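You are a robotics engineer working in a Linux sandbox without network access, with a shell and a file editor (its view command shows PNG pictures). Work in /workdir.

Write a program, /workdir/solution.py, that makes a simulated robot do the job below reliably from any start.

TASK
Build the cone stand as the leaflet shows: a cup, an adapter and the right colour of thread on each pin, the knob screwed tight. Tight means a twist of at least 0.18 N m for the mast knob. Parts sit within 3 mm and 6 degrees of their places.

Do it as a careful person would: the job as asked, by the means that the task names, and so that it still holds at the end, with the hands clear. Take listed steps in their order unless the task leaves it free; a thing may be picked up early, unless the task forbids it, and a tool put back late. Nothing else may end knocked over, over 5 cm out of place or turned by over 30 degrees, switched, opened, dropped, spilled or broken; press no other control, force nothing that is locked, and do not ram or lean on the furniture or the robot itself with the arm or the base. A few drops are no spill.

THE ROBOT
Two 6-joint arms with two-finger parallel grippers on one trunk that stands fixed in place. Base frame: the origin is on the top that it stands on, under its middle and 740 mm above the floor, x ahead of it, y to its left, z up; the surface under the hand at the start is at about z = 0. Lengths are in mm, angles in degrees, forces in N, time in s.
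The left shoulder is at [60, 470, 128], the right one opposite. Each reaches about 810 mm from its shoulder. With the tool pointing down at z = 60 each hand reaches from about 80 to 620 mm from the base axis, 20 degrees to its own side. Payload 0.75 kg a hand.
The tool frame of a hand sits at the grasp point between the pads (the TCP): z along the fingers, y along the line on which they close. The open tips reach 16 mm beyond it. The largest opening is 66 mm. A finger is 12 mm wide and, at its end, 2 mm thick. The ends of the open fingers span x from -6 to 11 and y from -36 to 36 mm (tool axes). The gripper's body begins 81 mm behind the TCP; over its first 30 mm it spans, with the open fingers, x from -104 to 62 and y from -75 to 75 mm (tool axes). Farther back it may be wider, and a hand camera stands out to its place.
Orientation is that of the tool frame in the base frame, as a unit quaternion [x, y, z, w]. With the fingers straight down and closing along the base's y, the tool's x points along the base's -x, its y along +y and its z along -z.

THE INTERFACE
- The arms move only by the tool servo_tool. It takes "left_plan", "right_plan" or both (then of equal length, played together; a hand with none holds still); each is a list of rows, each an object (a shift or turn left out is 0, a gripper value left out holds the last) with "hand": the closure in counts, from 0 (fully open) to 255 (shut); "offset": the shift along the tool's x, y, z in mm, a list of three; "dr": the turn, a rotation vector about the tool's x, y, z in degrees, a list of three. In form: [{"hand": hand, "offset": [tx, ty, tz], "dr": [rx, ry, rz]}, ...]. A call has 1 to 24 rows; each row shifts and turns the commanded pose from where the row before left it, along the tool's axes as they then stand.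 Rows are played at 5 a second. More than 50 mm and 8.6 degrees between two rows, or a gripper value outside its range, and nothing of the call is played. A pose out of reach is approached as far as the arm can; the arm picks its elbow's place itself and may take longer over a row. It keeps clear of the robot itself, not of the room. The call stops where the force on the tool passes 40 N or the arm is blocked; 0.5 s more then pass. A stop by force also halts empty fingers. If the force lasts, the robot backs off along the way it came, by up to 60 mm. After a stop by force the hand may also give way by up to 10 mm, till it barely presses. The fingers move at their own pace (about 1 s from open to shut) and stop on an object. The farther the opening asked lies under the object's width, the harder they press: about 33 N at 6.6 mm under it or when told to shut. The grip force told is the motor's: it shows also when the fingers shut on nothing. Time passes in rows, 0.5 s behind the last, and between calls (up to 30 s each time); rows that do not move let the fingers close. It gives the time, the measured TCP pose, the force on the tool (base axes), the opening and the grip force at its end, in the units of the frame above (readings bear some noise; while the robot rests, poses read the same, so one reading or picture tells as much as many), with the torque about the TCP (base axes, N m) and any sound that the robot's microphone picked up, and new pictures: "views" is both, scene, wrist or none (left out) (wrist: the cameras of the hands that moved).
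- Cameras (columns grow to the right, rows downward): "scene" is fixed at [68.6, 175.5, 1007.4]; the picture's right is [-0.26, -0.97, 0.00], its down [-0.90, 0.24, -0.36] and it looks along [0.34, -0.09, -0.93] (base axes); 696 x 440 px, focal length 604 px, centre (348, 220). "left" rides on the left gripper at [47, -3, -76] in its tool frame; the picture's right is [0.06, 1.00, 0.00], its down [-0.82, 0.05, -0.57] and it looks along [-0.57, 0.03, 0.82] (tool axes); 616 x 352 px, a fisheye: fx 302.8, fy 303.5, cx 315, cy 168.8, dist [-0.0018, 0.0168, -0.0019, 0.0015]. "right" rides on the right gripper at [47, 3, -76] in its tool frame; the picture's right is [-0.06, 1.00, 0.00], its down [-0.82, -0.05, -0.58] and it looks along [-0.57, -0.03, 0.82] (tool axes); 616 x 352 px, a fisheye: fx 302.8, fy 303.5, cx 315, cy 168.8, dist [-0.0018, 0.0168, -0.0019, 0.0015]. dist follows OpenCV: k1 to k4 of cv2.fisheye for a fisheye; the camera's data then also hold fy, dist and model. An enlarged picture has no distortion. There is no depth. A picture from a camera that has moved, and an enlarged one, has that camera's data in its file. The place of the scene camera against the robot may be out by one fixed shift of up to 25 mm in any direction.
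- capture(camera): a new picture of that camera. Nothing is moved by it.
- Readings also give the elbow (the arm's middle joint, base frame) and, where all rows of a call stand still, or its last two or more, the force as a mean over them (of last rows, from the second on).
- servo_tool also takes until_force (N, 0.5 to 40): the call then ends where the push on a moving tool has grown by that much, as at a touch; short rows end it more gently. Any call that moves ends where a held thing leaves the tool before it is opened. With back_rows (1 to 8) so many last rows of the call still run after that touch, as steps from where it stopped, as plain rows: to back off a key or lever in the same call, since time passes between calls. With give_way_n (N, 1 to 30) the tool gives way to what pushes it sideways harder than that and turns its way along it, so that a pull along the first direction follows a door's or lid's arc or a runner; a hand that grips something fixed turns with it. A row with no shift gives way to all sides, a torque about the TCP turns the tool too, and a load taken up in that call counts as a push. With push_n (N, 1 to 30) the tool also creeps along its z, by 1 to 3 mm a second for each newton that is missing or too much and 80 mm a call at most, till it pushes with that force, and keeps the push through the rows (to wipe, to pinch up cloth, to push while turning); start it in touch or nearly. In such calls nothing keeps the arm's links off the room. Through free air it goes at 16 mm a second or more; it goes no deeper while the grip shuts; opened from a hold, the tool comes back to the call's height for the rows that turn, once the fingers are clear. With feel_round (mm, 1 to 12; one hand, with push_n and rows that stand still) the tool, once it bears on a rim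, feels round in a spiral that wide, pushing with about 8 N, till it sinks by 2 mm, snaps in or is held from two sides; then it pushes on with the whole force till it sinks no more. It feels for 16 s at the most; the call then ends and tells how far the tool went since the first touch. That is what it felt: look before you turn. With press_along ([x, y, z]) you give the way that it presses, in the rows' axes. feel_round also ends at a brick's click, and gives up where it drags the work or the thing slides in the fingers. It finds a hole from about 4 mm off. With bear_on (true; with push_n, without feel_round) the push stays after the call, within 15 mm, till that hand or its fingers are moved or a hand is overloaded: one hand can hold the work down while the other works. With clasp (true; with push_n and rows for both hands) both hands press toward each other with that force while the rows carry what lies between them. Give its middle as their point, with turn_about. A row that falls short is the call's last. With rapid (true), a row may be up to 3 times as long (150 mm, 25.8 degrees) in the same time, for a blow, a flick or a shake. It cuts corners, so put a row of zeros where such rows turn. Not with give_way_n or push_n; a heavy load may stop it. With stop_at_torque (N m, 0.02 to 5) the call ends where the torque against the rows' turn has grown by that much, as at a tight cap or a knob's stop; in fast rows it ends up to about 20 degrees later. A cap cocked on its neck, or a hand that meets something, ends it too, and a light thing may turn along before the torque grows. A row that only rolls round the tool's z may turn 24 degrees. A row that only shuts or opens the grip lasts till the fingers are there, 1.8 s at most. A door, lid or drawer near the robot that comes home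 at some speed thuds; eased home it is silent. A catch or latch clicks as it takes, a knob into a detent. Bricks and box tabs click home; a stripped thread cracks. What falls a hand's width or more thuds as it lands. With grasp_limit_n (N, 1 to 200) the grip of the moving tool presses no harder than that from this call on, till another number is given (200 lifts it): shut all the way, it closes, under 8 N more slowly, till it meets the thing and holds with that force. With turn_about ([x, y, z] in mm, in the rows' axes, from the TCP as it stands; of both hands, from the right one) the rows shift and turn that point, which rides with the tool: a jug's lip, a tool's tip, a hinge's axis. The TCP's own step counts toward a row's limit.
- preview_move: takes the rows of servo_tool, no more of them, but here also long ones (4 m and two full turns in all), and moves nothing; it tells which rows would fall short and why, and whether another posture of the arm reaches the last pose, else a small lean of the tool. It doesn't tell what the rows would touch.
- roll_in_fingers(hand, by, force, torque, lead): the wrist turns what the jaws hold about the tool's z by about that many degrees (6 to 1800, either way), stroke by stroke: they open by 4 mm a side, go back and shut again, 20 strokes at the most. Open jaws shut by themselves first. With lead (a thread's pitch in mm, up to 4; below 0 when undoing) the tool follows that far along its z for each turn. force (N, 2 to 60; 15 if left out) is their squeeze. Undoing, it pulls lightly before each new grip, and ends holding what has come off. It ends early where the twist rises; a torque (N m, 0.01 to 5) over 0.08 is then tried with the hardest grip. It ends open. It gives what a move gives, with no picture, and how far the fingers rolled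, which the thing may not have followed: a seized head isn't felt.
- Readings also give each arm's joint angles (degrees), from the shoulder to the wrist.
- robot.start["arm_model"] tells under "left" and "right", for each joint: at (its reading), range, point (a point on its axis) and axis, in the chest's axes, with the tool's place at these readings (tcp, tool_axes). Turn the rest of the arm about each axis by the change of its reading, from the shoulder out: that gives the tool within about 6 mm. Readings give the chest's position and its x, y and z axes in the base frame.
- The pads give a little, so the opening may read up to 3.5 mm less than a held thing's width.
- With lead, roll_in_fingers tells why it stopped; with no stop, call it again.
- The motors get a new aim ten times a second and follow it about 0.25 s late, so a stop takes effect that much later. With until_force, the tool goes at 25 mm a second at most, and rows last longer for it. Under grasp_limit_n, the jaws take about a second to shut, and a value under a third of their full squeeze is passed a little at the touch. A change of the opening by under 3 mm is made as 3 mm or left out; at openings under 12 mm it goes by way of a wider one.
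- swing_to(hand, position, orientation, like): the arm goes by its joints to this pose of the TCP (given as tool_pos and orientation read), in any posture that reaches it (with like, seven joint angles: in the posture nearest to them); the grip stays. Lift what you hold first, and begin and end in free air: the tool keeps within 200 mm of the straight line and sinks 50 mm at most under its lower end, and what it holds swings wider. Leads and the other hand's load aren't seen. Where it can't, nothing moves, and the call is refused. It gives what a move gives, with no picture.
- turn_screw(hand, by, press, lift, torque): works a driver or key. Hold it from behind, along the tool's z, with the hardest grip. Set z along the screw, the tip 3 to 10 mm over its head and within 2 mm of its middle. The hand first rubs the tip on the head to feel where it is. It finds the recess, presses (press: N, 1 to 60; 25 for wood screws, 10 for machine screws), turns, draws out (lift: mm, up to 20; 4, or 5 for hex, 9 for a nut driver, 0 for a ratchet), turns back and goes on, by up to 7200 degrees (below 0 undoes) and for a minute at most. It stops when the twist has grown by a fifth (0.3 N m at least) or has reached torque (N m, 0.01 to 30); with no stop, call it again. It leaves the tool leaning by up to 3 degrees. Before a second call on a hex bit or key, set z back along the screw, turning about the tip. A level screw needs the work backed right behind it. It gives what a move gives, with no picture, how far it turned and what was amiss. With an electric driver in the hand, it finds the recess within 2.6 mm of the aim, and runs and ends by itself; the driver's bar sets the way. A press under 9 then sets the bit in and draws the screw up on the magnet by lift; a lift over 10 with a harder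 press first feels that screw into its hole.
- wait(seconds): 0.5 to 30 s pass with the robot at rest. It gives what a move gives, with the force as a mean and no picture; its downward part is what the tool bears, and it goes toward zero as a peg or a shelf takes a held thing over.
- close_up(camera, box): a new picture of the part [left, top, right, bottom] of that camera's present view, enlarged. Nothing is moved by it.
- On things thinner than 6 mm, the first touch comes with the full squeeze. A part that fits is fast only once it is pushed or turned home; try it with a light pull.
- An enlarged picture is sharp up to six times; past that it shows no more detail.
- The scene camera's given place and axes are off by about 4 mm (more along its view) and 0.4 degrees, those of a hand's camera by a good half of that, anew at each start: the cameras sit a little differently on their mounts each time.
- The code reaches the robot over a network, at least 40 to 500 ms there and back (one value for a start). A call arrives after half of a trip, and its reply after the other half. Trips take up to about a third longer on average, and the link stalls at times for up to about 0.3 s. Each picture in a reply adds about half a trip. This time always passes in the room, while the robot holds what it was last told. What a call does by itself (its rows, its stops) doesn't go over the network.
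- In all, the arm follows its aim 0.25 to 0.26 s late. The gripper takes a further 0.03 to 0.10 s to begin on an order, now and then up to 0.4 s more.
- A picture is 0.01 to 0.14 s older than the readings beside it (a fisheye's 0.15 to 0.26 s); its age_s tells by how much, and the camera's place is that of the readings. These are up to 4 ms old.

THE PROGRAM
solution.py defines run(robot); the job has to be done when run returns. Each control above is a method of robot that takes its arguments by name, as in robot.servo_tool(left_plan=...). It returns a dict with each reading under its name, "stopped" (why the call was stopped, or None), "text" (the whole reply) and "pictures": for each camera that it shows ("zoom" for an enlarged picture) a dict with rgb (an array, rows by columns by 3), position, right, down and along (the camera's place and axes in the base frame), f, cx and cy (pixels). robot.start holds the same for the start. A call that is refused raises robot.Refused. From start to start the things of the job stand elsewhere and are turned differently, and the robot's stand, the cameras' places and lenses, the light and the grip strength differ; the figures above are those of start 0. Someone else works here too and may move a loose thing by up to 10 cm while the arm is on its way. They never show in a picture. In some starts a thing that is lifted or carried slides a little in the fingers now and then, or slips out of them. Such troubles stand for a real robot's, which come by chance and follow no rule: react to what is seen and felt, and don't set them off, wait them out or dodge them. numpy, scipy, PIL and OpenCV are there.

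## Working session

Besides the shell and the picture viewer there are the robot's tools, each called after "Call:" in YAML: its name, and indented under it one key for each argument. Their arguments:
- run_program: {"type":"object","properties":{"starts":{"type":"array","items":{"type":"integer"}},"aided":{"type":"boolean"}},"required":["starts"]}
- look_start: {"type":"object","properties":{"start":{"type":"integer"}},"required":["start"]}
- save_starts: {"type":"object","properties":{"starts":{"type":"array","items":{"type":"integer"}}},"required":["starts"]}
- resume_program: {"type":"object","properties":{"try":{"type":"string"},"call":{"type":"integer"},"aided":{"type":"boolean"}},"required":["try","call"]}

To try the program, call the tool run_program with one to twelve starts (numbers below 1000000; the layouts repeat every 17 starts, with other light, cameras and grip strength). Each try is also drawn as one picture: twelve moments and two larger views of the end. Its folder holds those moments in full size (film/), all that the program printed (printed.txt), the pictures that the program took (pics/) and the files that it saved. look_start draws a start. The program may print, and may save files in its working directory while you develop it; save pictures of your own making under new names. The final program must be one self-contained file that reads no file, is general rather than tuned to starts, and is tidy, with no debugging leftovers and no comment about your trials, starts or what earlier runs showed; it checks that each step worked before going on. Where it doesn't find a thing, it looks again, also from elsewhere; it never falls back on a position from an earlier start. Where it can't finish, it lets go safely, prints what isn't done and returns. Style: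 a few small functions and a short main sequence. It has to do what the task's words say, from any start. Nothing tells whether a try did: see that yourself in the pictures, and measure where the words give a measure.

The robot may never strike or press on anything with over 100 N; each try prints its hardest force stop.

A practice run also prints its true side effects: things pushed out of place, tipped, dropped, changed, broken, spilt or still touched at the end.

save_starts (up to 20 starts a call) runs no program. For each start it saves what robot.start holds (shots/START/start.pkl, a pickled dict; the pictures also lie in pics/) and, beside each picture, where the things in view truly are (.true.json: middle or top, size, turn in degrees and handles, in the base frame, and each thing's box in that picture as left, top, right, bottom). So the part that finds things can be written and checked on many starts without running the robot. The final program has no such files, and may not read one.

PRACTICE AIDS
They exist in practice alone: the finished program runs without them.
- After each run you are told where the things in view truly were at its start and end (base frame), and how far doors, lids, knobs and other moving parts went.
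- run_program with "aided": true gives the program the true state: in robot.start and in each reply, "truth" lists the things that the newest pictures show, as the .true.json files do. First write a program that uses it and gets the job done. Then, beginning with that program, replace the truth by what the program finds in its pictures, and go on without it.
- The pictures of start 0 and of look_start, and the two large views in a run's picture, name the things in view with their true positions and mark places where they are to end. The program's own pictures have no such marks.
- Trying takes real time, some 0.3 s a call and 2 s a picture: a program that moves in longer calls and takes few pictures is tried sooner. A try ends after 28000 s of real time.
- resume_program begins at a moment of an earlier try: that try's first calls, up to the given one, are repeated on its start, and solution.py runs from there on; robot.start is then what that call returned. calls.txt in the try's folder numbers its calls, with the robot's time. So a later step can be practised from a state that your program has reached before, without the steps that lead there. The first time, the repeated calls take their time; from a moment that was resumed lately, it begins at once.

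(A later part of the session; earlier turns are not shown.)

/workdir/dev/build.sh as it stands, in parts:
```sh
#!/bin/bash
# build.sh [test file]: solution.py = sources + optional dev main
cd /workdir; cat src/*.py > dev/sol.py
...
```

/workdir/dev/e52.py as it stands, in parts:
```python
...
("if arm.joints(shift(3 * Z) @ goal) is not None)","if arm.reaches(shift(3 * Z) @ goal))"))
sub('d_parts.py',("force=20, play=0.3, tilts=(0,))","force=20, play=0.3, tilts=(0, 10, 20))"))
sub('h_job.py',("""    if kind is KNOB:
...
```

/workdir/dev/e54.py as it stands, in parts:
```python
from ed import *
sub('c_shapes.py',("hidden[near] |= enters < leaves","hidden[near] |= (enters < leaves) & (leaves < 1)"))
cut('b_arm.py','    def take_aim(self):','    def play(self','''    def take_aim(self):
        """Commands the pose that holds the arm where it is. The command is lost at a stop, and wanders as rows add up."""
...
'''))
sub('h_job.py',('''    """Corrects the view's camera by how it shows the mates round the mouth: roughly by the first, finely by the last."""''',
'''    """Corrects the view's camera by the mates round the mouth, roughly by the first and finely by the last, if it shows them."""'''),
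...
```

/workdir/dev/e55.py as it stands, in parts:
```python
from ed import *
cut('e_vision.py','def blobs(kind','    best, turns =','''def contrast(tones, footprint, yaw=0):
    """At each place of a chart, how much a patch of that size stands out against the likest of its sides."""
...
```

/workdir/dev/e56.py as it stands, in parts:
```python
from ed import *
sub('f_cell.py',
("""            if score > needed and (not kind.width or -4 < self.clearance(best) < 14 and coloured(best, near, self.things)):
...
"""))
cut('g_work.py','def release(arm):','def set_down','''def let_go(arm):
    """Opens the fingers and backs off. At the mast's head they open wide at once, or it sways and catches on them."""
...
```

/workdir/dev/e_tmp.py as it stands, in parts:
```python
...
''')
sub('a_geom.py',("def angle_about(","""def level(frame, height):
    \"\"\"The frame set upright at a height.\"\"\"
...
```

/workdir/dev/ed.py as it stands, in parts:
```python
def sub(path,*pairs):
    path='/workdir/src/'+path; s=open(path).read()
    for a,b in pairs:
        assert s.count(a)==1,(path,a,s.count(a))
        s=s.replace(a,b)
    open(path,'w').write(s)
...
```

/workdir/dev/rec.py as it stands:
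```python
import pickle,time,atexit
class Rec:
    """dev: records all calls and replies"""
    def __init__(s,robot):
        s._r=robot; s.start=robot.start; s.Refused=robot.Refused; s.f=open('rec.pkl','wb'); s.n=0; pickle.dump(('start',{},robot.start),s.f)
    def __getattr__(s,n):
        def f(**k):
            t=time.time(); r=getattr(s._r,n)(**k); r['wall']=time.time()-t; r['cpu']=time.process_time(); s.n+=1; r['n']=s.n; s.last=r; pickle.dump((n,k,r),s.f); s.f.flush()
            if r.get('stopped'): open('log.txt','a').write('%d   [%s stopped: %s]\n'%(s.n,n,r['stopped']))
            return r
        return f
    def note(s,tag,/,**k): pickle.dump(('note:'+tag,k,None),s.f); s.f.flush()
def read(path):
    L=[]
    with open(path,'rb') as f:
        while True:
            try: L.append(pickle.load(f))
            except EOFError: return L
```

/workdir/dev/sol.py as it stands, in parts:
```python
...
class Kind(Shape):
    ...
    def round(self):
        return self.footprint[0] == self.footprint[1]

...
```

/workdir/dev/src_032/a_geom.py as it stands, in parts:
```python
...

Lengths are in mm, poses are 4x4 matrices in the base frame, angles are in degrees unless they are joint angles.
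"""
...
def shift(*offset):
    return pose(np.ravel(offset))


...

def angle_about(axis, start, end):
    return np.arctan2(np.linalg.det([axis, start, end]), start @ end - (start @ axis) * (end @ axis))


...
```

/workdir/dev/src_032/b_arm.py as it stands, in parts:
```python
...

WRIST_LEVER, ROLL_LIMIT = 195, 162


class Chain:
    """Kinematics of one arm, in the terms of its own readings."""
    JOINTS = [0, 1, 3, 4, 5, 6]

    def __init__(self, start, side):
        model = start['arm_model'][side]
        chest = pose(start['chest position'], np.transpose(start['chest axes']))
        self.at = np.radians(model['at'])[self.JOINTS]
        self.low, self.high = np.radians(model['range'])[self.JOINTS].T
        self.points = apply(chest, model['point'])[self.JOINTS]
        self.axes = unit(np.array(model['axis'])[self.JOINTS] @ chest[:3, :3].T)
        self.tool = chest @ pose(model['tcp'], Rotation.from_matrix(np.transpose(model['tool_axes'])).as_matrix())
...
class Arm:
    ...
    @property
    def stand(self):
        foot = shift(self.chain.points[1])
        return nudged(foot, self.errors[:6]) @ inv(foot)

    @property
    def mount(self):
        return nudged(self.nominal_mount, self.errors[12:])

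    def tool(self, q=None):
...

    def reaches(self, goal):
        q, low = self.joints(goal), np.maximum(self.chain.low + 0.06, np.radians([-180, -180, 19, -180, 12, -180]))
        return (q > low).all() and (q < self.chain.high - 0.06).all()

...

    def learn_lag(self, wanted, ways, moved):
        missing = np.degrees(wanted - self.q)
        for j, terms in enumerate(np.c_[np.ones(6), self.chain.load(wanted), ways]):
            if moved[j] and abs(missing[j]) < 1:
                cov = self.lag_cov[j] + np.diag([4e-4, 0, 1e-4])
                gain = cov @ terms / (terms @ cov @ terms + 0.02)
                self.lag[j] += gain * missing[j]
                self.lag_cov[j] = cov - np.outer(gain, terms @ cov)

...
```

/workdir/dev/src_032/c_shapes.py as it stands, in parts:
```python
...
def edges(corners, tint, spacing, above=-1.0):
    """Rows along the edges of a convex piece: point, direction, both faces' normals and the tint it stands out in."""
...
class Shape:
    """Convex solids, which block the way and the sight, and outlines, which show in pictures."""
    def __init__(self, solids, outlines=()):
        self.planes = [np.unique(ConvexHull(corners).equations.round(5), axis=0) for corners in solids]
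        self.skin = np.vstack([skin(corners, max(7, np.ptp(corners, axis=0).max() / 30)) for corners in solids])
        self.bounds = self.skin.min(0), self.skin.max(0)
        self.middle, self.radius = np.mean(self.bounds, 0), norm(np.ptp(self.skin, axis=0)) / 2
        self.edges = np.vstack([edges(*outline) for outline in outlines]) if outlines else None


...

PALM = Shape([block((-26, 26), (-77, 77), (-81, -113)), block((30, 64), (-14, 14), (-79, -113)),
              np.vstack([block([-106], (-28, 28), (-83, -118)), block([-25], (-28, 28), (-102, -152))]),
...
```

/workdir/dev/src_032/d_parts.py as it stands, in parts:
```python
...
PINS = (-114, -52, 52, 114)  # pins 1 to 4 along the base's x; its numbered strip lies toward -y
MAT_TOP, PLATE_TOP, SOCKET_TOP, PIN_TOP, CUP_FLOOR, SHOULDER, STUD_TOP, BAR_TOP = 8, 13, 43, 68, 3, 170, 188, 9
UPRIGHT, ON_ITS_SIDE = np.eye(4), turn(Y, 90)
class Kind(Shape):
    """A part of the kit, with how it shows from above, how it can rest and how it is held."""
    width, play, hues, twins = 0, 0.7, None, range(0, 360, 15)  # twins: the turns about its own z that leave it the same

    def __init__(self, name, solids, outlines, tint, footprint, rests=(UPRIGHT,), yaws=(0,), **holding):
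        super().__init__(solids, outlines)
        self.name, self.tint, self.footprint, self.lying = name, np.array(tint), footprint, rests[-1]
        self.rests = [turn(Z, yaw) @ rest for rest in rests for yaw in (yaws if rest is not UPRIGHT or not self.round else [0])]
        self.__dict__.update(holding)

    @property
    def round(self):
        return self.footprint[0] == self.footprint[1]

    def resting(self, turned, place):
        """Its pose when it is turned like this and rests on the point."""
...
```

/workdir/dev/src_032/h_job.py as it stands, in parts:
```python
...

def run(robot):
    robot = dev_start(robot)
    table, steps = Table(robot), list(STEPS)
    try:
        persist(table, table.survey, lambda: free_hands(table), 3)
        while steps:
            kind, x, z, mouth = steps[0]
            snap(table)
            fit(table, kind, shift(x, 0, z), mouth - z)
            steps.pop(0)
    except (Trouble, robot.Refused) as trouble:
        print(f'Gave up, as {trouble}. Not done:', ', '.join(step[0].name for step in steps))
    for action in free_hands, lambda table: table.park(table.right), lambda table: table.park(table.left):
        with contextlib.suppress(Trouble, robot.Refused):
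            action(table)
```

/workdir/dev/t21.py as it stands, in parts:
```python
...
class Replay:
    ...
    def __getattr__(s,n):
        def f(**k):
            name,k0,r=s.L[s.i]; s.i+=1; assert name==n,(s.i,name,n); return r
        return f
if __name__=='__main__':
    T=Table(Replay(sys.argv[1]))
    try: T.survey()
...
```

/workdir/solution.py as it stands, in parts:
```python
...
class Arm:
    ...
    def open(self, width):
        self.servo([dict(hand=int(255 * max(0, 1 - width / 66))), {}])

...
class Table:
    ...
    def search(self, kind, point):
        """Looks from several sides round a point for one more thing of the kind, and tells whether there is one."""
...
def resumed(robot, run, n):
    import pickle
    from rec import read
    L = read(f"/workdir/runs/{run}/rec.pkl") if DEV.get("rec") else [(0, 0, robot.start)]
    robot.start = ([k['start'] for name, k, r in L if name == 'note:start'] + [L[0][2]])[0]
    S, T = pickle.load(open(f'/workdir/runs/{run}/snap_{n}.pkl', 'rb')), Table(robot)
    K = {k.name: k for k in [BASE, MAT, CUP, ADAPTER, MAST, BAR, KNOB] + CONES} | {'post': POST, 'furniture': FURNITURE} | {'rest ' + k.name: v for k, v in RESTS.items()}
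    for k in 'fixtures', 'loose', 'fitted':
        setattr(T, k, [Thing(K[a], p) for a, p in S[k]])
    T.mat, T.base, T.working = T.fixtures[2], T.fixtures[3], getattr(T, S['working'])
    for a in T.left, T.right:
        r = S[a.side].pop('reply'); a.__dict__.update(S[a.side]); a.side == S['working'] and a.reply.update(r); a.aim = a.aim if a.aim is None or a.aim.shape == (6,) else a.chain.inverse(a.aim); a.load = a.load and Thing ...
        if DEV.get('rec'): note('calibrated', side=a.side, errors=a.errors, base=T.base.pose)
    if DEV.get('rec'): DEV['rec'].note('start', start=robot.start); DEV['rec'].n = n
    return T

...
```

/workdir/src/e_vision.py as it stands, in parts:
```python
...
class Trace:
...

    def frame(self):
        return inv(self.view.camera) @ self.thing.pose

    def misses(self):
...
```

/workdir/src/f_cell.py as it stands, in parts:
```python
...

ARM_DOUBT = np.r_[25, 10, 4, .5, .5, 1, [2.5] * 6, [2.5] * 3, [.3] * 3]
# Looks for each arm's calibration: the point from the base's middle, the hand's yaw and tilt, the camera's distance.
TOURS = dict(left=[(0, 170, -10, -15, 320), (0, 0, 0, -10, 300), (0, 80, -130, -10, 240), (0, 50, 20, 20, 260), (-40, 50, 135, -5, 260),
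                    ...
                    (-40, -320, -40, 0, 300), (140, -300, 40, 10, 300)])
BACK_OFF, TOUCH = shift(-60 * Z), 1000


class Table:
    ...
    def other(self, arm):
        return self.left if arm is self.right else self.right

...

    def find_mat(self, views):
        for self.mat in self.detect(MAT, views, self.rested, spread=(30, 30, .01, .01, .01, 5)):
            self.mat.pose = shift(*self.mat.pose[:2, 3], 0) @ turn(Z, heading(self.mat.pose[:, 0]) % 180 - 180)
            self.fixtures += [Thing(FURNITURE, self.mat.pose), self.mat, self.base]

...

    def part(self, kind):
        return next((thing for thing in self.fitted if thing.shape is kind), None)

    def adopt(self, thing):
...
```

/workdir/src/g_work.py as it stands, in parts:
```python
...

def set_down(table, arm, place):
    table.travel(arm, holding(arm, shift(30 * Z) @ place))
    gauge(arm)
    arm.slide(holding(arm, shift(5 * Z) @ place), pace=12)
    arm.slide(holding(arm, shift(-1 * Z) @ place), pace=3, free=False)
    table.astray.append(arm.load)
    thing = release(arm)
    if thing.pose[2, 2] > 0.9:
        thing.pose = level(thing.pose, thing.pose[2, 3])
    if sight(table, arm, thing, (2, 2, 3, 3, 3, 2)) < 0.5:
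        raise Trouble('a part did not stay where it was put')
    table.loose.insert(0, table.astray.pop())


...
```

```bash
cd /workdir/dev; cp -r ../src src_035; cat > final.py <<'E'
"""builds the final solution.py from src, without the dev hooks"""
import glob,re
s=''.join(open(p).read() for p in sorted(glob.glob('/workdir/src/[a-y]*.py')))
s=''.join(l for l in s.splitlines(True) if not re.search(r'\bnote\(|note_fit\(|\bsnap\(|dev_start|self\.n =',l))
s=re.sub(r'\n+(# -{20,} .*\n)\n+',r'\n\n\n\1\n',s).rstrip()+'\n'
compile(s,'solution.py','exec'); open('/workdir/solution.py','w').write(s)
print(s.count('\n'),'lines; longest',max(map(len,s.splitlines())))
E
cat > replay.py <<'E'
"""replay.py RUN: feeds recorded replies to solution.py and checks that it makes the same calls"""
import sys,importlib.util,numpy as np,time
from rec import read
spec=importlib.util.spec_from_file_location('final','/workdir/solution.py'); m=importlib.util.module_from_spec(spec); spec.loader.exec_module(m)
def flat(x):
    if isinstance(x,dict): return [v for k in sorted(x) for v in flat(x[k])]
    if isinstance(x,(list,tuple)): return [v for y in x for v in flat(y)]
    return [] if isinstance(x,str) else [float(x)]
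class R:
    class Refused(Exception): pass
    def __init__(s,L): s.start=L[0][2]; s.L=[x for x in L[1:] if not x[0].startswith('note')]; s.i=0; s.worst=0
    def __getattr__(s,n):
        def f(**k):
            name,kk,r=s.L[s.i]; s.i+=1; a,b=flat(k),flat(kk)
            assert name==n and len(a)==len(b),(s.i,name,n,k,kk)
            d=abs(np.subtract(a,b)).max(initial=0); s.worst=max(s.worst,d); assert d<0.05,(s.i,n,d)
            return r
        return f
for run in sys.argv[1:]:
    r=R(read(f'/workdir/runs/{run}/rec.pkl')); t=time.time(); m.run(r); print(run,r.i,'of',len(r.L),'worst',r.worst,'%.0fs'%(time.time()-t),flush=True); del r
E
python final.py; python -m pyflakes ../solution.py 2>&1 | head -3; python -m pycodestyle --version 2>&1 | head -1; (python replay.py 035_start160 > /tmp/o0 2>&1 & python replay.py 035_start162 > /tmp/o1 2>&1; wait); tail -c 600 /tmp/o0 /tmp/o1
```

```text
1422 lines; longest 138
python3.13: No module named pyflakes
python3.13: No module named pycodestyle
==> /tmp/o0 <==
035_start160 657 of 657 worst 0.041520493233647926 65s

==> /tmp/o1 <==
^^
  File "/workdir/solution.py", line 207, in servo
    return self.call('servo_tool', **{self.side + '_plan': rows}, **options)
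           ~~~~~~~~~^^^^^^^^^^^^^^^^^^^^^^^^^^^^^^^^^^^^^^^^^^^^^^^^^^^^^^^^
  File "/workdir/solution.py", line 199, in call
    reply = getattr(self.robot, control)(**arguments)
  File "/workdir/dev/replay.py", line 16, in f
    d=abs(np.subtract(a,b)).max(initial=0); s.worst=max(s.worst,d); assert d<0.05,(s.i,n,d)
                                                                           ^^^^^^
AssertionError: (168, 'servo_tool', np.float64(0.24167751696290907))
```

```bash
cd /workdir/dev; python - <<'E'
s=open('replay.py').read()
s=s.replace("""            assert name==n and len(a)==len(b),(s.i,name,n,k,kk)
            d=abs(np.subtract(a,b)).max(initial=0); s.worst=max(s.worst,d); assert d<0.05,(s.i,n,d)
""","""            assert name==n,(s.i,name,n)
            s.h.update(repr(np.round(a,4).tolist()).encode())
            if len(a)==len(b): s.worst=max(s.worst,abs(np.subtract(a,b)).max(initial=0))
""").replace("s.worst=0","s.worst=0; s.h=__import__('hashlib').md5()").replace("r=R(read(f'/workdir/runs/{run}/rec.pkl')); t=time.time(); m.run(r); print(run,","r=R(read(f'/workdir/runs/{run}/rec.pkl')); t=time.time()\n    try: m.run(r)\n    except AssertionError as e: print('diverged',e)\n    print(run,r.h.hexdigest()[:8],")
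open('replay.py','w').write(s)
E
(python replay.py 035_start160 035_start155 > /tmp/b0 2>&1 & python replay.py 035_start162 035_start163 > /tmp/b1 2>&1; wait); cat /tmp/b0 /tmp/b1
```

```text
035_start160 d29679f4 657 of 657 worst 0.041520493233647926 92s
035_start155 f9ed98dc 685 of 685 worst 3.021223793232622 93s
035_start162 e7533054 680 of 680 worst 2.111154155142792 90s
035_start163 ef14d4a3 637 of 637 worst 2.1309946873770969e-07 101s
```

```bash
cd /workdir/dev; cat > e57.py <<'E'
from ed import *
sub('a_geom.py',
('''Lengths are in mm, poses''','''Both arms first calibrate themselves by their hand cameras, and the parts are found by fitting their outlines to the
pictures. The left hand fits every part and looks whether it sits. The right hand brings over what lies out of the left
one's reach, watches the close fits from the side, and steadies the guide bar while the knob is tightened.

Lengths are in mm, poses'''),
('''def angle_about(axis, start, end):
''','''def angle_about(axis, start, end):
    """The turn about the axis, in radians, that takes one vector toward the other."""
'''))
sub('b_arm.py',
('''WRIST_LEVER, ROLL_LIMIT = 195, 162
''','''WRIST_LEVER = 195  # from the wrist to a held part
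ROLL_LIMIT = 162  # how far the wrist is rolled either way
'''),
('''    JOINTS = [0, 1, 3, 4, 5, 6]
''','''    JOINTS = [0, 1, 3, 4, 5, 6]  # the six of the seven listed joints that move
'''),
('''    def stand(self):
''','''    def stand(self):
        """The correction of the arm's place on the table."""
'''),
('''    def mount(self):
''','''    def mount(self):
        """The camera's pose in the tool frame."""
'''),
('''    def reaches(self, goal):
''','''    def reaches(self, goal):
        """Whether the arm gets to the goal with its elbow and wrist bent, and off its joints' limits."""
'''),
('''    def learn_lag(self, wanted, ways, moved):
''','''    def learn_lag(self, wanted, ways, moved):
        """Refines the lag of the joints that moved by where they came to rest."""
'''))
sub('c_shapes.py',
('''        self.planes = [np.unique(''','''        """Takes the corners of each solid, and for each outline the arguments of edges()."""
        self.planes = [np.unique('''),
('''PALM = Shape(''','''# The gripper's body, its camera and the wrist, in the tool frame.
PALM = Shape('''))
sub('d_parts.py',
('''MAT_TOP, PLATE_TOP,''','''# Heights, each over the foot of its own part.
MAT_TOP, PLATE_TOP,'''),
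('''    """A part of the kit, with how it shows from above, how it can rest and how it is held."""
    width, play, hues, twins = 0, 0.7, None, range(0, 360, 15)  # twins: the turns about its own z that leave it the same
''','''    """A part of the kit, with how it shows from above, how it can rest and how it is held.

    The fingers close on one of its holds, where it is so wide, with that force, and with the hand at one of the tilts.
    It has some play on its seat; its twins are the turns about its own z that leave it the same; without hues it is grey.
    """
    width, play, hues, twins = 0, 0.7, None, range(0, 360, 15)
'''))
sub('e_vision.py',
('''    def frame(self):
''','''    def frame(self):
        """The thing's pose in the camera's frame."""
'''))
sub('f_cell.py',
('''ARM_DOUBT = np.r_[25, 10, 4, .5, .5, 1, [2.5] * 6, [2.5] * 3, [.3] * 3]
''','''ARM_DOUBT = np.r_[25, 10, 4, .5, .5, 1, [2.5] * 6, [2.5] * 3, [.3] * 3]  # how large each of an arm's errors may be
'''),
('''BACK_OFF, TOUCH = shift(-60 * Z), 1000
''','''BACK_OFF = shift(-60 * Z)  # from a grasp, in the tool frame
TOUCH = 1000  # the cost of a pose that touches something
'''),
('''    def find_mat(self, views):
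''','''    def find_mat(self, views):
        """Notes the parts mat and the furniture round it, if the views show it."""
'''),
('''    def part(self, kind):
''','''    def part(self, kind):
        """The fitted part of the kind, if there is one."""
'''))
sub('g_work.py',
('''def set_down(table, arm, place):
''','''def set_down(table, arm, place):
    """Puts the load on the table and sees that it stays there."""
'''))
sub('h_job.py',
('''def run(robot):
''','''def run(robot):
    """Surveys the table, does the leaflet's steps and gets the hands clear."""
'''))
E
python e57.py; python final.py;  (python replay.py 035_start160 > /tmp/b0 2>&1 & python replay.py 035_start162 > /tmp/b1 2>&1; wait); cat /tmp/b0 /tmp/b1; ./build.sh
```

```text
1445 lines; longest 138
035_start160 d29679f4 657 of 657 worst 0.041520493233647926 80s
035_start162 e7533054 680 of 680 worst 2.111154155142792 80s
```

Call:
run_program:
  starts: [165,166,167,168,169,2312,40017,77777,123456,500005,654321,999999]

```text
start 165: the program ran to its end; ended at 1497 s after 766 calls; force stops 0; side effects: none; picture: runs/036_start165/film.png
truly, at the start (base frame, mm): cone stand base middle [377.0, 100.0, 42.0], turned -90.0 degrees; spool cup middle [487.0, 305.0, 14.0], turned 90.0 degrees; cone adapter middle [322.0, 310.0, 26.0], turned 90.0 degrees; red embroidery cone middle [514.0, -180.0, 41.0], turned -160.0 degrees; spool cup middle [405.0, 305.0, 14.0], turned 90.0 degrees; cone adapter middle [254.0, 310.0, 26.0], turned 90.0 degrees; yellow embroidery cone middle [432.0, -119.0, 41.0], turned -62.0 degrees; spool cup middle [487.0, 385.0, 14.0], turned 90.0 degrees; cone adapter middle [322.0, 380.0, 26.0], turned 90.0 degrees; green embroidery cone middle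 [370.0, -215.0, 41.0], turned -18.0 degrees; spool cup middle [405.0, 385.0, 14.0], turned 90.0 degrees; cone adapter middle [254.0, 380.0, 26.0], turned 90.0 degrees; blue embroidery cone middle [364.0, -119.0, 41.0], turned -27.0 degrees; square mast middle [267.0, 96.0, 24.0], turned 131.0 degrees; thread guide bar middle [487.0, 100.0, 23.0], turned -90.0 degrees; mast knob middle [259.0, -162.0, 16.0], turned -5.0 degrees
truly, at the end (base frame, mm): cone stand base middle [377.0, 100.0, 42.0], turned -90.0 degrees; spool cup middle [377.0, 153.0, 27.0], turned -2.0 degrees; cone adapter middle [378.0, 152.0, 42.0], turned 95.0 degrees; red embroidery cone middle [378.0, 214.0, 57.0], turned -44.0 degrees; spool cup middle [377.0, 214.0, 27.0], turned 46.0 degrees; cone adapter middle [378.0, 48.0, 42.0], turned 78.0 degrees; yellow embroidery cone middle [378.0, 151.0, 57.0], turned -16.0 degrees; spool cup middle [377.0, -14.0, 27.0], turned -44.0 degrees; cone adapter middle [377.0, 214.0, 42.0], turned 136.0 degrees; green embroidery cone middle [378.0, 48.0, 57.0], turned 81.0 degrees; spool cup middle [377.0, 49.0, 27.0], turned 68.0 degrees; cone adapter middle [377.0, -13.0, 42.0], turned 29.0 degrees; blue embroidery cone middle [378.0, -14.0, 57.0], turned 23.0 degrees; square mast middle [377.0, 100.0, 115.0], turned -1.0 degrees; thread guide bar middle [378.0, 100.0, 195.0], turned -89.0 degrees; mast knob middle [377.0, 100.0, 208.0], turned -129.0 degrees

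start 166: the program ran to its end; ended at 1225 s after 699 calls; force stops 0; side effects: none; picture: runs/036_start166/film.png
truly, at the start (base frame, mm): cone stand base middle [377.0, 150.0, 42.0], turned -90.0 degrees; spool cup middle [487.0, 355.0, 14.0], turned 90.0 degrees; cone adapter middle [322.0, 360.0, 26.0], turned 90.0 degrees; red embroidery cone middle [526.0, -120.0, 41.0], turned 119.0 degrees; spool cup middle [405.0, 355.0, 14.0], turned 90.0 degrees; cone adapter middle [254.0, 360.0, 26.0], turned 90.0 degrees; yellow embroidery cone middle [457.0, -55.0, 41.0], turned 90.0 degrees; spool cup middle [487.0, 435.0, 14.0], turned 90.0 degrees; cone adapter middle [322.0, 430.0, 26.0], turned 90.0 degrees; green embroidery cone middle [357.0, -167.0, 41.0], turned -95.0 degrees; spool cup middle [405.0, 435.0, 14.0], turned 90.0 degrees; cone adapter middle [254.0, 430.0, 26.0], turned 90.0 degrees; blue embroidery cone middle [367.0, -55.0, 41.0], turned 90.0 degrees; square mast middle [267.0, 146.0, 24.0], turned 134.0 degrees; thread guide bar middle [487.0, 150.0, 23.0], turned -90.0 degrees; mast knob middle [263.0, -93.0, 16.0], turned -35.0 degrees
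truly, at the end (base frame, mm): cone stand base middle [377.0, 150.0, 42.0], turned -90.0 degrees; spool cup middle [378.0, 264.0, 27.0], turned 14.0 degrees; cone adapter middle [377.0, 203.0, 42.0], turned 91.0 degrees; red embroidery cone middle [377.0, 265.0, 57.0], turned -128.0 degrees; spool cup middle [378.0, 202.0, 27.0], turned -16.0 degrees; cone adapter middle [377.0, 36.0, 42.0], turned 99.0 degrees; yellow embroidery cone middle [377.0, 203.0, 57.0], turned 148.0 degrees; spool cup middle [377.0, 98.0, 27.0], turned -46.0 degrees; cone adapter middle [377.0, 265.0, 42.0], turned 173.0 degrees; green embroidery cone middle [377.0, 99.0, 57.0], turned -24.0 degrees; spool cup middle [377.0, 36.0, 27.0], turned -46.0 degrees; cone adapter middle [377.0, 98.0, 42.0], turned 75.0 degrees; blue embroidery cone middle [377.0, 34.0, 57.0], turned 94.0 degrees; square mast middle [377.0, 150.0, 115.0], turned -1.0 degrees; thread guide bar middle [377.0, 150.0, 195.0], turned -90.0 degrees; mast knob middle [377.0, 150.0, 208.0], turned -130.0 degrees

start 167: the program ran to its end; ended at 1374 s after 700 calls; force stops 0; side effects: none; picture: runs/036_start167/film.png
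truly, at the start (base frame, mm): cone stand base middle [377.0, 150.0, 42.0], turned -90.0 degrees; spool cup middle [487.0, 355.0, 14.0], turned 90.0 degrees; cone adapter middle [322.0, 360.0, 26.0], turned 90.0 degrees; red embroidery cone middle [489.0, -165.0, 41.0], turned 34.0 degrees; spool cup middle [405.0, 355.0, 14.0], turned 90.0 degrees; cone adapter middle [254.0, 360.0, 26.0], turned 90.0 degrees; yellow embroidery cone middle [487.0, -59.0, 41.0], turned -177.0 degrees; spool cup middle [487.0, 435.0, 14.0], turned 90.0 degrees; cone adapter middle [322.0, 430.0, 26.0], turned 90.0 degrees; green embroidery cone middle [372.0, -168.0, 41.0], turned 175.0 degrees; spool cup middle [405.0, 435.0, 14.0], turned 90.0 degrees; cone adapter middle [254.0, 430.0, 26.0], turned 90.0 degrees; blue embroidery cone middle [367.0, -55.0, 41.0], turned 90.0 degrees; square mast middle [267.0, 146.0, 24.0], turned 137.0 degrees; thread guide bar middle [487.0, 150.0, 23.0], turned -90.0 degrees; mast knob middle [191.0, 46.0, 13.0], turned 102.0 degrees
truly, at the end (base frame, mm): cone stand base middle [377.0, 150.0, 42.0], turned -90.0 degrees; spool cup middle [378.0, 202.0, 27.0], turned 1.0 degrees; cone adapter middle [378.0, 202.0, 42.0], turned 91.0 degrees; red embroidery cone middle [378.0, 263.0, 57.0], turned 128.0 degrees; spool cup middle [377.0, 264.0, 27.0], turned -15.0 degrees; cone adapter middle [378.0, 264.0, 42.0], turned 70.0 degrees; yellow embroidery cone middle [379.0, 201.0, 57.0], turned -146.0 degrees; spool cup middle [377.0, 36.0, 27.0], turned -45.0 degrees; cone adapter middle [377.0, 36.0, 42.0], turned 28.0 degrees; green embroidery cone middle [377.0, 99.0, 57.0], turned -120.0 degrees; spool cup middle [377.0, 98.0, 27.0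], turned -45.0 degrees; cone adapter middle [378.0, 98.0, 42.0], turned 120.0 degrees; blue embroidery cone middle [377.0, 35.0, 57.0], turned 124.0 degrees; square mast middle [377.0, 150.0, 115.0], turned -2.0 degrees; thread guide bar middle [377.0, 150.0, 195.0], turned -90.0 degrees; mast knob middle [377.0, 150.0, 208.0], turned -59.0 degrees

start 168: the program ran to its end; ended at 1444 s after 769 calls; force stops 0; side effects: none; picture: runs/036_start168/film.png
truly, at the start (base frame, mm): cone stand base middle [377.0, 50.0, 42.0], turned -90.0 degrees; spool cup middle [487.0, 255.0, 14.0], turned 90.0 degrees; cone adapter middle [322.0, 260.0, 26.0], turned 90.0 degrees; red embroidery cone middle [463.0, -246.0, 41.0], turned 128.0 degrees; spool cup middle [405.0, 255.0, 14.0], turned 90.0 degrees; cone adapter middle [254.0, 260.0, 26.0], turned 90.0 degrees; yellow embroidery cone middle [457.0, -155.0, 41.0], turned 90.0 degrees; spool cup middle [487.0, 335.0, 14.0], turned 90.0 degrees; cone adapter middle [322.0, 330.0, 26.0], turned 90.0 degrees; green embroidery cone middle [367.0, -233.0, 41.0], turned 90.0 degrees; spool cup middle [405.0, 335.0, 14.0], turned 90.0 degrees; cone adapter middle [254.0, 330.0, 26.0], turned 90.0 degrees; blue embroidery cone middle [367.0, -155.0, 41.0], turned 90.0 degrees; square mast middle [267.0, 46.0, 24.0], turned 130.0 degrees; thread guide bar middle [487.0, 50.0, 23.0], turned -90.0 degrees; mast knob middle [213.0, -87.0, 16.0], turned 171.0 degrees
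truly, at the end (base frame, mm): cone stand base middle [377.0, 50.0, 42.0], turned -90.0 degrees; spool cup middle [377.0, 102.0, 27.0], turned 179.0 degrees; cone adapter middle [377.0, 164.0, 42.0], turned 89.0 degrees; red embroidery cone middle [378.0, 163.0, 57.0], turned -157.0 degrees; spool cup middle [378.0, 164.0, 27.0], turned 14.0 degrees; cone adapter middle [377.0, 102.0, 42.0], turned 71.0 degrees; yellow embroidery cone middle [377.0, 102.0, 57.0], turned 163.0 degrees; spool cup middle [377.0, -64.0, 27.0], turned -45.0 degrees; cone adapter middle [377.0, -64.0, 42.0], turned -16.0 degrees; green embroidery cone middle [377.0, -3.0, 57.0], turned 145.0 degrees; spool cup middle [377.0, -1.0, 27.0], turned -45.0 degrees; cone adapter middle [377.0, -2.0, 42.0], turned 29.0 degrees; blue embroidery cone middle [377.0, -65.0, 57.0], turned 58.0 degrees; square mast middle [377.0, 50.0, 115.0], turned -2.0 degrees; thread guide bar middle [377.0, 50.0, 195.0], turned -91.0 degrees; mast knob middle [377.0, 50.0, 208.0], turned -104.0 degrees

start 169: the program ran to its end; ended at 1271 s after 671 calls; force stops 0; side effects: none; picture: runs/036_start169/film.png
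truly, at the start (base frame, mm): cone stand base middle [377.0, 150.0, 42.0], turned -90.0 degrees; spool cup middle [487.0, 355.0, 14.0], turned 90.0 degrees; cone adapter middle [322.0, 360.0, 26.0], turned 90.0 degrees; red embroidery cone middle [482.0, -141.0, 41.0], turned 150.0 degrees; spool cup middle [405.0, 355.0, 14.0], turned 90.0 degrees; cone adapter middle [254.0, 360.0, 26.0], turned 90.0 degrees; yellow embroidery cone middle [428.0, -59.0, 41.0], turned -171.0 degrees; spool cup middle [487.0, 435.0, 14.0], turned 90.0 degrees; cone adapter middle [322.0, 430.0, 26.0], turned 90.0 degrees; green embroidery cone middle [367.0, -133.0, 41.0], turned 90.0 degrees; spool cup middle [405.0, 435.0, 14.0], turned 90.0 degrees; cone adapter middle [254.0, 430.0, 26.0], turned 90.0 degrees; blue embroidery cone middle [367.0, -55.0, 41.0], turned 90.0 degrees; square mast middle [267.0, 146.0, 24.0], turned 129.0 degrees; thread guide bar middle [487.0, 150.0, 23.0], turned -90.0 degrees; mast knob middle [219.0, -11.0, 16.0], turned -12.0 degrees
truly, at the end (base frame, mm): cone stand base middle [377.0, 150.0, 42.0], turned -90.0 degrees; spool cup middle [378.0, 201.0, 27.0], turned -163.0 degrees; cone adapter middle [377.0, 35.0, 42.0], turned 107.0 degrees; red embroidery cone middle [377.0, 265.0, 57.0], turned -102.0 degrees; spool cup middle [377.0, 264.0, 27.0], turned 1.0 degrees; cone adapter middle [377.0, 202.0, 42.0], turned 128.0 degrees; yellow embroidery cone middle [377.0, 201.0, 57.0], turned -108.0 degrees; spool cup middle [377.0, 97.0, 27.0], turned 136.0 degrees; cone adapter middle [377.0, 264.0, 42.0], turned 130.0 degrees; green embroidery cone middle [378.0, 97.0, 57.0], turned 103.0 degrees; spool cup middle [377.0, 36.0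, 27.0], turned 122.0 degrees; cone adapter middle [377.0, 97.0, 42.0], turned 118.0 degrees; blue embroidery cone middle [378.0, 35.0, 57.0], turned 85.0 degrees; square mast middle [377.0, 150.0, 115.0], turned -1.0 degrees; thread guide bar middle [378.0, 150.0, 195.0], turned -91.0 degrees; mast knob middle [377.0, 150.0, 208.0], turned -167.0 degrees

start 2312: the program ran to its end; ended at 1498 s after 732 calls; force stops 0; side effects: none; picture: runs/036_start2312/film.png
truly, at the start (base frame, mm): cone stand base middle [377.0, 150.0, 42.0], turned -90.0 degrees; spool cup middle [487.0, 355.0, 14.0], turned 90.0 degrees; cone adapter middle [322.0, 360.0, 26.0], turned 90.0 degrees; red embroidery cone middle [495.0, -225.0, 17.0], turned 168.0 degrees; spool cup middle [405.0, 355.0, 14.0], turned 90.0 degrees; cone adapter middle [254.0, 360.0, 26.0], turned 90.0 degrees; yellow embroidery cone middle [434.0, -40.0, 41.0], turned -78.0 degrees; spool cup middle [487.0, 435.0, 14.0], turned 90.0 degrees; cone adapter middle [322.0, 430.0, 26.0], turned 90.0 degrees; green embroidery cone middle [369.0, -119.0, 41.0], turned -89.0 degrees; spool cup middle [405.0, 435.0, 14.0], turned 90.0 degrees; cone adapter middle [254.0, 430.0, 26.0], turned 90.0 degrees; blue embroidery cone middle [367.0, -55.0, 41.0], turned 90.0 degrees; square mast middle [267.0, 146.0, 24.0], turned 127.0 degrees; thread guide bar middle [487.0, 150.0, 23.0], turned -90.0 degrees; mast knob middle [297.0, -79.0, 16.0], turned 25.0 degrees
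truly, at the end (base frame, mm): cone stand base middle [378.0, 150.0, 42.0], turned -90.0 degrees; spool cup middle [377.0, 202.0, 27.0], turned -158.0 degrees; cone adapter middle [378.0, 264.0, 42.0], turned 124.0 degrees; red embroidery cone middle [379.0, 264.0, 57.0], turned -119.0 degrees; spool cup middle [377.0, 264.0, 27.0], turned 16.0 degrees; cone adapter middle [378.0, 202.0, 42.0], turned 67.0 degrees; yellow embroidery cone middle [379.0, 202.0, 57.0], turned -77.0 degrees; spool cup middle [377.0, 36.0, 27.0], turned -45.0 degrees; cone adapter middle [378.0, 36.0, 42.0], turned 11.0 degrees; green embroidery cone middle [378.0, 97.0, 57.0], turned -55.0 degrees; spool cup middle [377.0, 98.0, 27.0], turned -31.0 degrees; cone adapter middle [378.0, 97.0, 42.0], turned 108.0 degrees; blue embroidery cone middle [377.0, 35.0, 57.0], turned 83.0 degrees; square mast middle [377.0, 150.0, 115.0], turned 0.0 degrees; thread guide bar middle [378.0, 150.0, 195.0], turned -90.0 degrees; mast knob middle [377.0, 150.0, 208.0], turned -148.0 degrees

start 40017: the program ran to its end; ended at 1316 s after 663 calls; force stops 0; side effects: none; picture: runs/036_start40017/film.png
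truly, at the start (base frame, mm): cone stand base middle [377.0, 150.0, 42.0], turned -90.0 degrees; spool cup middle [487.0, 355.0, 14.0], turned 90.0 degrees; cone adapter middle [322.0, 360.0, 26.0], turned 90.0 degrees; red embroidery cone middle [482.0, -141.0, 41.0], turned 150.0 degrees; spool cup middle [405.0, 355.0, 14.0], turned 90.0 degrees; cone adapter middle [254.0, 360.0, 26.0], turned 90.0 degrees; yellow embroidery cone middle [428.0, -59.0, 41.0], turned -171.0 degrees; spool cup middle [487.0, 435.0, 14.0], turned 90.0 degrees; cone adapter middle [322.0, 430.0, 26.0], turned 90.0 degrees; green embroidery cone middle [367.0, -133.0, 41.0], turned 90.0 degrees; spool cup middle [405.0, 435.0, 14.0], turned 90.0 degrees; cone adapter middle [254.0, 430.0, 26.0], turned 90.0 degrees; blue embroidery cone middle [367.0, -55.0, 41.0], turned 90.0 degrees; square mast middle [267.0, 146.0, 24.0], turned 129.0 degrees; thread guide bar middle [487.0, 150.0, 23.0], turned -90.0 degrees; mast knob middle [219.0, -11.0, 16.0], turned -12.0 degrees
truly, at the end (base frame, mm): cone stand base middle [377.0, 150.0, 42.0], turned -90.0 degrees; spool cup middle [378.0, 202.0, 27.0], turned -164.0 degrees; cone adapter middle [377.0, 264.0, 42.0], turned 107.0 degrees; red embroidery cone middle [377.0, 265.0, 57.0], turned -148.0 degrees; spool cup middle [377.0, 264.0, 27.0], turned 31.0 degrees; cone adapter middle [377.0, 202.0, 42.0], turned 85.0 degrees; yellow embroidery cone middle [378.0, 201.0, 57.0], turned -170.0 degrees; spool cup middle [377.0, 98.0, 27.0], turned -44.0 degrees; cone adapter middle [377.0, 36.0, 42.0], turned -25.0 degrees; green embroidery cone middle [378.0, 98.0, 57.0], turned 113.0 degrees; spool cup middle [377.0, 36.0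, 27.0], turned 61.0 degrees; cone adapter middle [378.0, 98.0, 42.0], turned 117.0 degrees; blue embroidery cone middle [377.0, 35.0, 57.0], turned 85.0 degrees; square mast middle [377.0, 150.0, 115.0], turned -2.0 degrees; thread guide bar middle [377.0, 150.0, 195.0], turned -92.0 degrees; mast knob middle [377.0, 150.0, 208.0], turned -141.0 degrees

start 77777: the program ran to its end; ended at 1443 s after 691 calls; force stops 0; side effects: none; picture: runs/036_start77777/film.png
truly, at the start (base frame, mm): cone stand base middle [377.0, 150.0, 42.0], turned -90.0 degrees; spool cup middle [487.0, 355.0, 14.0], turned 90.0 degrees; cone adapter middle [322.0, 360.0, 26.0], turned 90.0 degrees; red embroidery cone middle [595.0, -131.0, 17.0], turned 68.0 degrees; spool cup middle [405.0, 355.0, 14.0], turned 90.0 degrees; cone adapter middle [254.0, 360.0, 26.0], turned 90.0 degrees; yellow embroidery cone middle [458.0, -30.0, 41.0], turned -56.0 degrees; spool cup middle [487.0, 435.0, 14.0], turned 90.0 degrees; cone adapter middle [322.0, 430.0, 26.0], turned 90.0 degrees; green embroidery cone middle [367.0, -133.0, 41.0], turned 90.0 degrees; spool cup middle [405.0, 435.0, 14.0], turned 90.0 degrees; cone adapter middle [254.0, 430.0, 26.0], turned 90.0 degrees; blue embroidery cone middle [367.0, -55.0, 41.0], turned 90.0 degrees; square mast middle [267.0, 146.0, 24.0], turned 129.0 degrees; thread guide bar middle [487.0, 150.0, 23.0], turned -90.0 degrees; mast knob middle [268.0, -92.0, 16.0], turned 67.0 degrees
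truly, at the end (base frame, mm): cone stand base middle [377.0, 150.0, 42.0], turned -90.0 degrees; spool cup middle [377.0, 202.0, 27.0], turned -1.0 degrees; cone adapter middle [377.0, 203.0, 42.0], turned 59.0 degrees; red embroidery cone middle [376.0, 264.0, 57.0], turned -120.0 degrees; spool cup middle [377.0, 264.0, 27.0], turned 125.0 degrees; cone adapter middle [377.0, 264.0, 42.0], turned 105.0 degrees; yellow embroidery cone middle [376.0, 203.0, 57.0], turned -71.0 degrees; spool cup middle [377.0, 36.0, 27.0], turned -45.0 degrees; cone adapter middle [377.0, 98.0, 42.0], turned 47.0 degrees; green embroidery cone middle [376.0, 98.0, 57.0], turned 89.0 degrees; spool cup middle [377.0, 98.0, 27.0], turned -30.0 degrees; cone adapter middle [377.0, 36.0, 42.0], turned 95.0 degrees; blue embroidery cone middle [377.0, 37.0, 57.0], turned 93.0 degrees; square mast middle [377.0, 150.0, 115.0], turned -2.0 degrees; thread guide bar middle [377.0, 150.0, 195.0], turned -91.0 degrees; mast knob middle [377.0, 150.0, 208.0], turned -35.0 degrees

start 123456: the program ran to its end; ended at 1374 s after 651 calls; force stops 0; side effects: none; picture: runs/036_start123456/film.png
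truly, at the start (base frame, mm): cone stand base middle [377.0, 150.0, 42.0], turned -90.0 degrees; spool cup middle [487.0, 355.0, 14.0], turned 90.0 degrees; cone adapter middle [322.0, 360.0, 26.0], turned 90.0 degrees; red embroidery cone middle [595.0, -131.0, 17.0], turned 67.0 degrees; spool cup middle [405.0, 355.0, 14.0], turned 90.0 degrees; cone adapter middle [254.0, 360.0, 26.0], turned 90.0 degrees; yellow embroidery cone middle [458.0, -30.0, 41.0], turned -56.0 degrees; spool cup middle [487.0, 435.0, 14.0], turned 90.0 degrees; cone adapter middle [322.0, 430.0, 26.0], turned 90.0 degrees; green embroidery cone middle [367.0, -133.0, 41.0], turned 90.0 degrees; spool cup middle [405.0, 435.0, 14.0], turned 90.0 degrees; cone adapter middle [254.0, 430.0, 26.0], turned 90.0 degrees; blue embroidery cone middle [367.0, -55.0, 41.0], turned 90.0 degrees; square mast middle [267.0, 146.0, 24.0], turned 129.0 degrees; thread guide bar middle [487.0, 150.0, 23.0], turned -90.0 degrees; mast knob middle [268.0, -92.0, 16.0], turned 66.0 degrees
truly, at the end (base frame, mm): cone stand base middle [377.0, 150.0, 42.0], turned -90.0 degrees; spool cup middle [377.0, 202.0, 27.0], turned -166.0 degrees; cone adapter middle [378.0, 264.0, 42.0], turned 118.0 degrees; red embroidery cone middle [378.0, 263.0, 57.0], turned -112.0 degrees; spool cup middle [377.0, 264.0, 27.0], turned -1.0 degrees; cone adapter middle [377.0, 202.0, 42.0], turned 90.0 degrees; yellow embroidery cone middle [378.0, 202.0, 57.0], turned -69.0 degrees; spool cup middle [377.0, 98.0, 27.0], turned -31.0 degrees; cone adapter middle [377.0, 97.0, 42.0], turned 42.0 degrees; green embroidery cone middle [377.0, 96.0, 57.0], turned 92.0 degrees; spool cup middle [377.0, 36.0, 27.0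], turned -45.0 degrees; cone adapter middle [377.0, 36.0, 42.0], turned 112.0 degrees; blue embroidery cone middle [378.0, 35.0, 57.0], turned 91.0 degrees; square mast middle [377.0, 150.0, 115.0], turned -2.0 degrees; thread guide bar middle [377.0, 150.0, 195.0], turned -91.0 degrees; mast knob middle [377.0, 150.0, 208.0], turned -91.0 degrees

start 500005: the program ran to its end; ended at 1404 s after 708 calls; force stops 0; side effects: none; picture: runs/036_start500005/film.png
truly, at the start (base frame, mm): cone stand base middle [377.0, 150.0, 42.0], turned -90.0 degrees; spool cup middle [487.0, 355.0, 14.0], turned 90.0 degrees; cone adapter middle [322.0, 360.0, 26.0], turned 90.0 degrees; red embroidery cone middle [589.0, -136.0, 17.0], turned 97.0 degrees; spool cup middle [405.0, 355.0, 14.0], turned 90.0 degrees; cone adapter middle [254.0, 360.0, 26.0], turned 90.0 degrees; yellow embroidery cone middle [438.0, -68.0, 41.0], turned -166.0 degrees; spool cup middle [487.0, 435.0, 14.0], turned 90.0 degrees; cone adapter middle [322.0, 430.0, 26.0], turned 90.0 degrees; green embroidery cone middle [367.0, -133.0, 41.0], turned 90.0 degrees; spool cup middle [405.0, 435.0, 14.0], turned 90.0 degrees; cone adapter middle [254.0, 430.0, 26.0], turned 90.0 degrees; blue embroidery cone middle [367.0, -55.0, 41.0], turned 90.0 degrees; square mast middle [267.0, 146.0, 24.0], turned 126.0 degrees; thread guide bar middle [487.0, 150.0, 23.0], turned -90.0 degrees; mast knob middle [296.0, -104.0, 16.0], turned -129.0 degrees
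truly, at the end (base frame, mm): cone stand base middle [377.0, 150.0, 42.0], turned -90.0 degrees; spool cup middle [377.0, 202.0, 27.0], turned -171.0 degrees; cone adapter middle [377.0, 264.0, 42.0], turned 104.0 degrees; red embroidery cone middle [377.0, 265.0, 57.0], turned 143.0 degrees; spool cup middle [377.0, 265.0, 27.0], turned -1.0 degrees; cone adapter middle [377.0, 203.0, 42.0], turned 74.0 degrees; yellow embroidery cone middle [378.0, 204.0, 57.0], turned -125.0 degrees; spool cup middle [377.0, 36.0, 27.0], turned -46.0 degrees; cone adapter middle [377.0, 36.0, 42.0], turned 99.0 degrees; green embroidery cone middle [377.0, 98.0, 57.0], turned 86.0 degrees; spool cup middle [377.0, 98.0, 27.0], turned -31.0 degrees; cone adapter middle [377.0, 98.0, 42.0], turned 113.0 degrees; blue embroidery cone middle [377.0, 36.0, 57.0], turned 98.0 degrees; square mast middle [377.0, 150.0, 115.0], turned -2.0 degrees; thread guide bar middle [377.0, 150.0, 195.0], turned -91.0 degrees; mast knob middle [377.0, 150.0, 208.0], turned 124.0 degrees

start 654321: the program ran to its end; ended at 1348 s after 683 calls; force stops 0; side effects: none; picture: runs/036_start654321/film.png
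truly, at the start (base frame, mm): cone stand base middle [377.0, 150.0, 42.0], turned -90.0 degrees; spool cup middle [487.0, 355.0, 14.0], turned 90.0 degrees; cone adapter middle [322.0, 360.0, 26.0], turned 90.0 degrees; red embroidery cone middle [480.0, -120.0, 41.0], turned 147.0 degrees; spool cup middle [405.0, 355.0, 14.0], turned 90.0 degrees; cone adapter middle [254.0, 360.0, 26.0], turned 90.0 degrees; yellow embroidery cone middle [457.0, -55.0, 41.0], turned 90.0 degrees; spool cup middle [487.0, 435.0, 14.0], turned 90.0 degrees; cone adapter middle [322.0, 430.0, 26.0], turned 90.0 degrees; green embroidery cone middle [371.0, -119.0, 41.0], turned 170.0 degrees; spool cup middle [405.0, 435.0, 14.0], turned 90.0 degrees; cone adapter middle [254.0, 430.0, 26.0], turned 90.0 degrees; blue embroidery cone middle [367.0, -55.0, 41.0], turned 90.0 degrees; square mast middle [267.0, 146.0, 24.0], turned 133.0 degrees; thread guide bar middle [487.0, 150.0, 23.0], turned -90.0 degrees; mast knob middle [279.0, -15.0, 16.0], turned 162.0 degrees
truly, at the end (base frame, mm): cone stand base middle [377.0, 150.0, 42.0], turned -90.0 degrees; spool cup middle [378.0, 202.0, 27.0], turned -165.0 degrees; cone adapter middle [377.0, 202.0, 42.0], turned 111.0 degrees; red embroidery cone middle [378.0, 263.0, 57.0], turned -77.0 degrees; spool cup middle [378.0, 264.0, 27.0], turned 0.0 degrees; cone adapter middle [378.0, 264.0, 42.0], turned 109.0 degrees; yellow embroidery cone middle [377.0, 201.0, 57.0], turned 147.0 degrees; spool cup middle [377.0, 98.0, 27.0], turned -30.0 degrees; cone adapter middle [377.0, 36.0, 42.0], turned 95.0 degrees; green embroidery cone middle [377.0, 97.0, 57.0], turned -162.0 degrees; spool cup middle [377.0, 36.0,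 27.0], turned -45.0 degrees; cone adapter middle [377.0, 98.0, 42.0], turned 117.0 degrees; blue embroidery cone middle [377.0, 35.0, 57.0], turned 89.0 degrees; square mast middle [377.0, 150.0, 115.0], turned -1.0 degrees; thread guide bar middle [377.0, 150.0, 195.0], turned -89.0 degrees; mast knob middle [377.0, 150.0, 208.0], turned 93.0 degrees

start 999999: the program ran to its end; ended at 1208 s after 675 calls; force stops 0; side effects: none; picture: runs/036_start999999/film.png
truly, at the start (base frame, mm): cone stand base middle [377.0, 150.0, 42.0], turned -90.0 degrees; spool cup middle [487.0, 355.0, 14.0], turned 90.0 degrees; cone adapter middle [322.0, 360.0, 26.0], turned 90.0 degrees; red embroidery cone middle [480.0, -120.0, 41.0], turned 147.0 degrees; spool cup middle [405.0, 355.0, 14.0], turned 90.0 degrees; cone adapter middle [254.0, 360.0, 26.0], turned 90.0 degrees; yellow embroidery cone middle [457.0, -55.0, 41.0], turned 90.0 degrees; spool cup middle [487.0, 435.0, 14.0], turned 90.0 degrees; cone adapter middle [322.0, 430.0, 26.0], turned 90.0 degrees; green embroidery cone middle [371.0, -119.0, 41.0], turned 170.0 degrees; spool cup middle [405.0, 435.0, 14.0], turned 90.0 degrees; cone adapter middle [254.0, 430.0, 26.0], turned 90.0 degrees; blue embroidery cone middle [367.0, -55.0, 41.0], turned 90.0 degrees; square mast middle [267.0, 146.0, 24.0], turned 133.0 degrees; thread guide bar middle [487.0, 150.0, 23.0], turned -90.0 degrees; mast knob middle [279.0, -15.0, 16.0], turned 162.0 degrees
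truly, at the end (base frame, mm): cone stand base middle [377.0, 150.0, 42.0], turned -90.0 degrees; spool cup middle [377.0, 202.0, 27.0], turned 0.0 degrees; cone adapter middle [377.0, 264.0, 42.0], turned 133.0 degrees; red embroidery cone middle [377.0, 264.0, 57.0], turned -156.0 degrees; spool cup middle [377.0, 264.0, 27.0], turned 120.0 degrees; cone adapter middle [377.0, 202.0, 42.0], turned 108.0 degrees; yellow embroidery cone middle [377.0, 201.0, 57.0], turned 147.0 degrees; spool cup middle [377.0, 98.0, 27.0], turned 75.0 degrees; cone adapter middle [377.0, 36.0, 42.0], turned 122.0 degrees; green embroidery cone middle [378.0, 98.0, 57.0], turned -160.0 degrees; spool cup middle [377.0, 36.0, 27.0], turned -46.0 degrees; cone adapter middle [377.0, 99.0, 42.0], turned 45.0 degrees; blue embroidery cone middle [377.0, 35.0, 57.0], turned 95.0 degrees; square mast middle [377.0, 150.0, 115.0], turned -2.0 degrees; thread guide bar middle [377.0, 150.0, 195.0], turned -90.0 degrees; mast knob middle [377.0, 150.0, 208.0], turned 82.0 degrees
```

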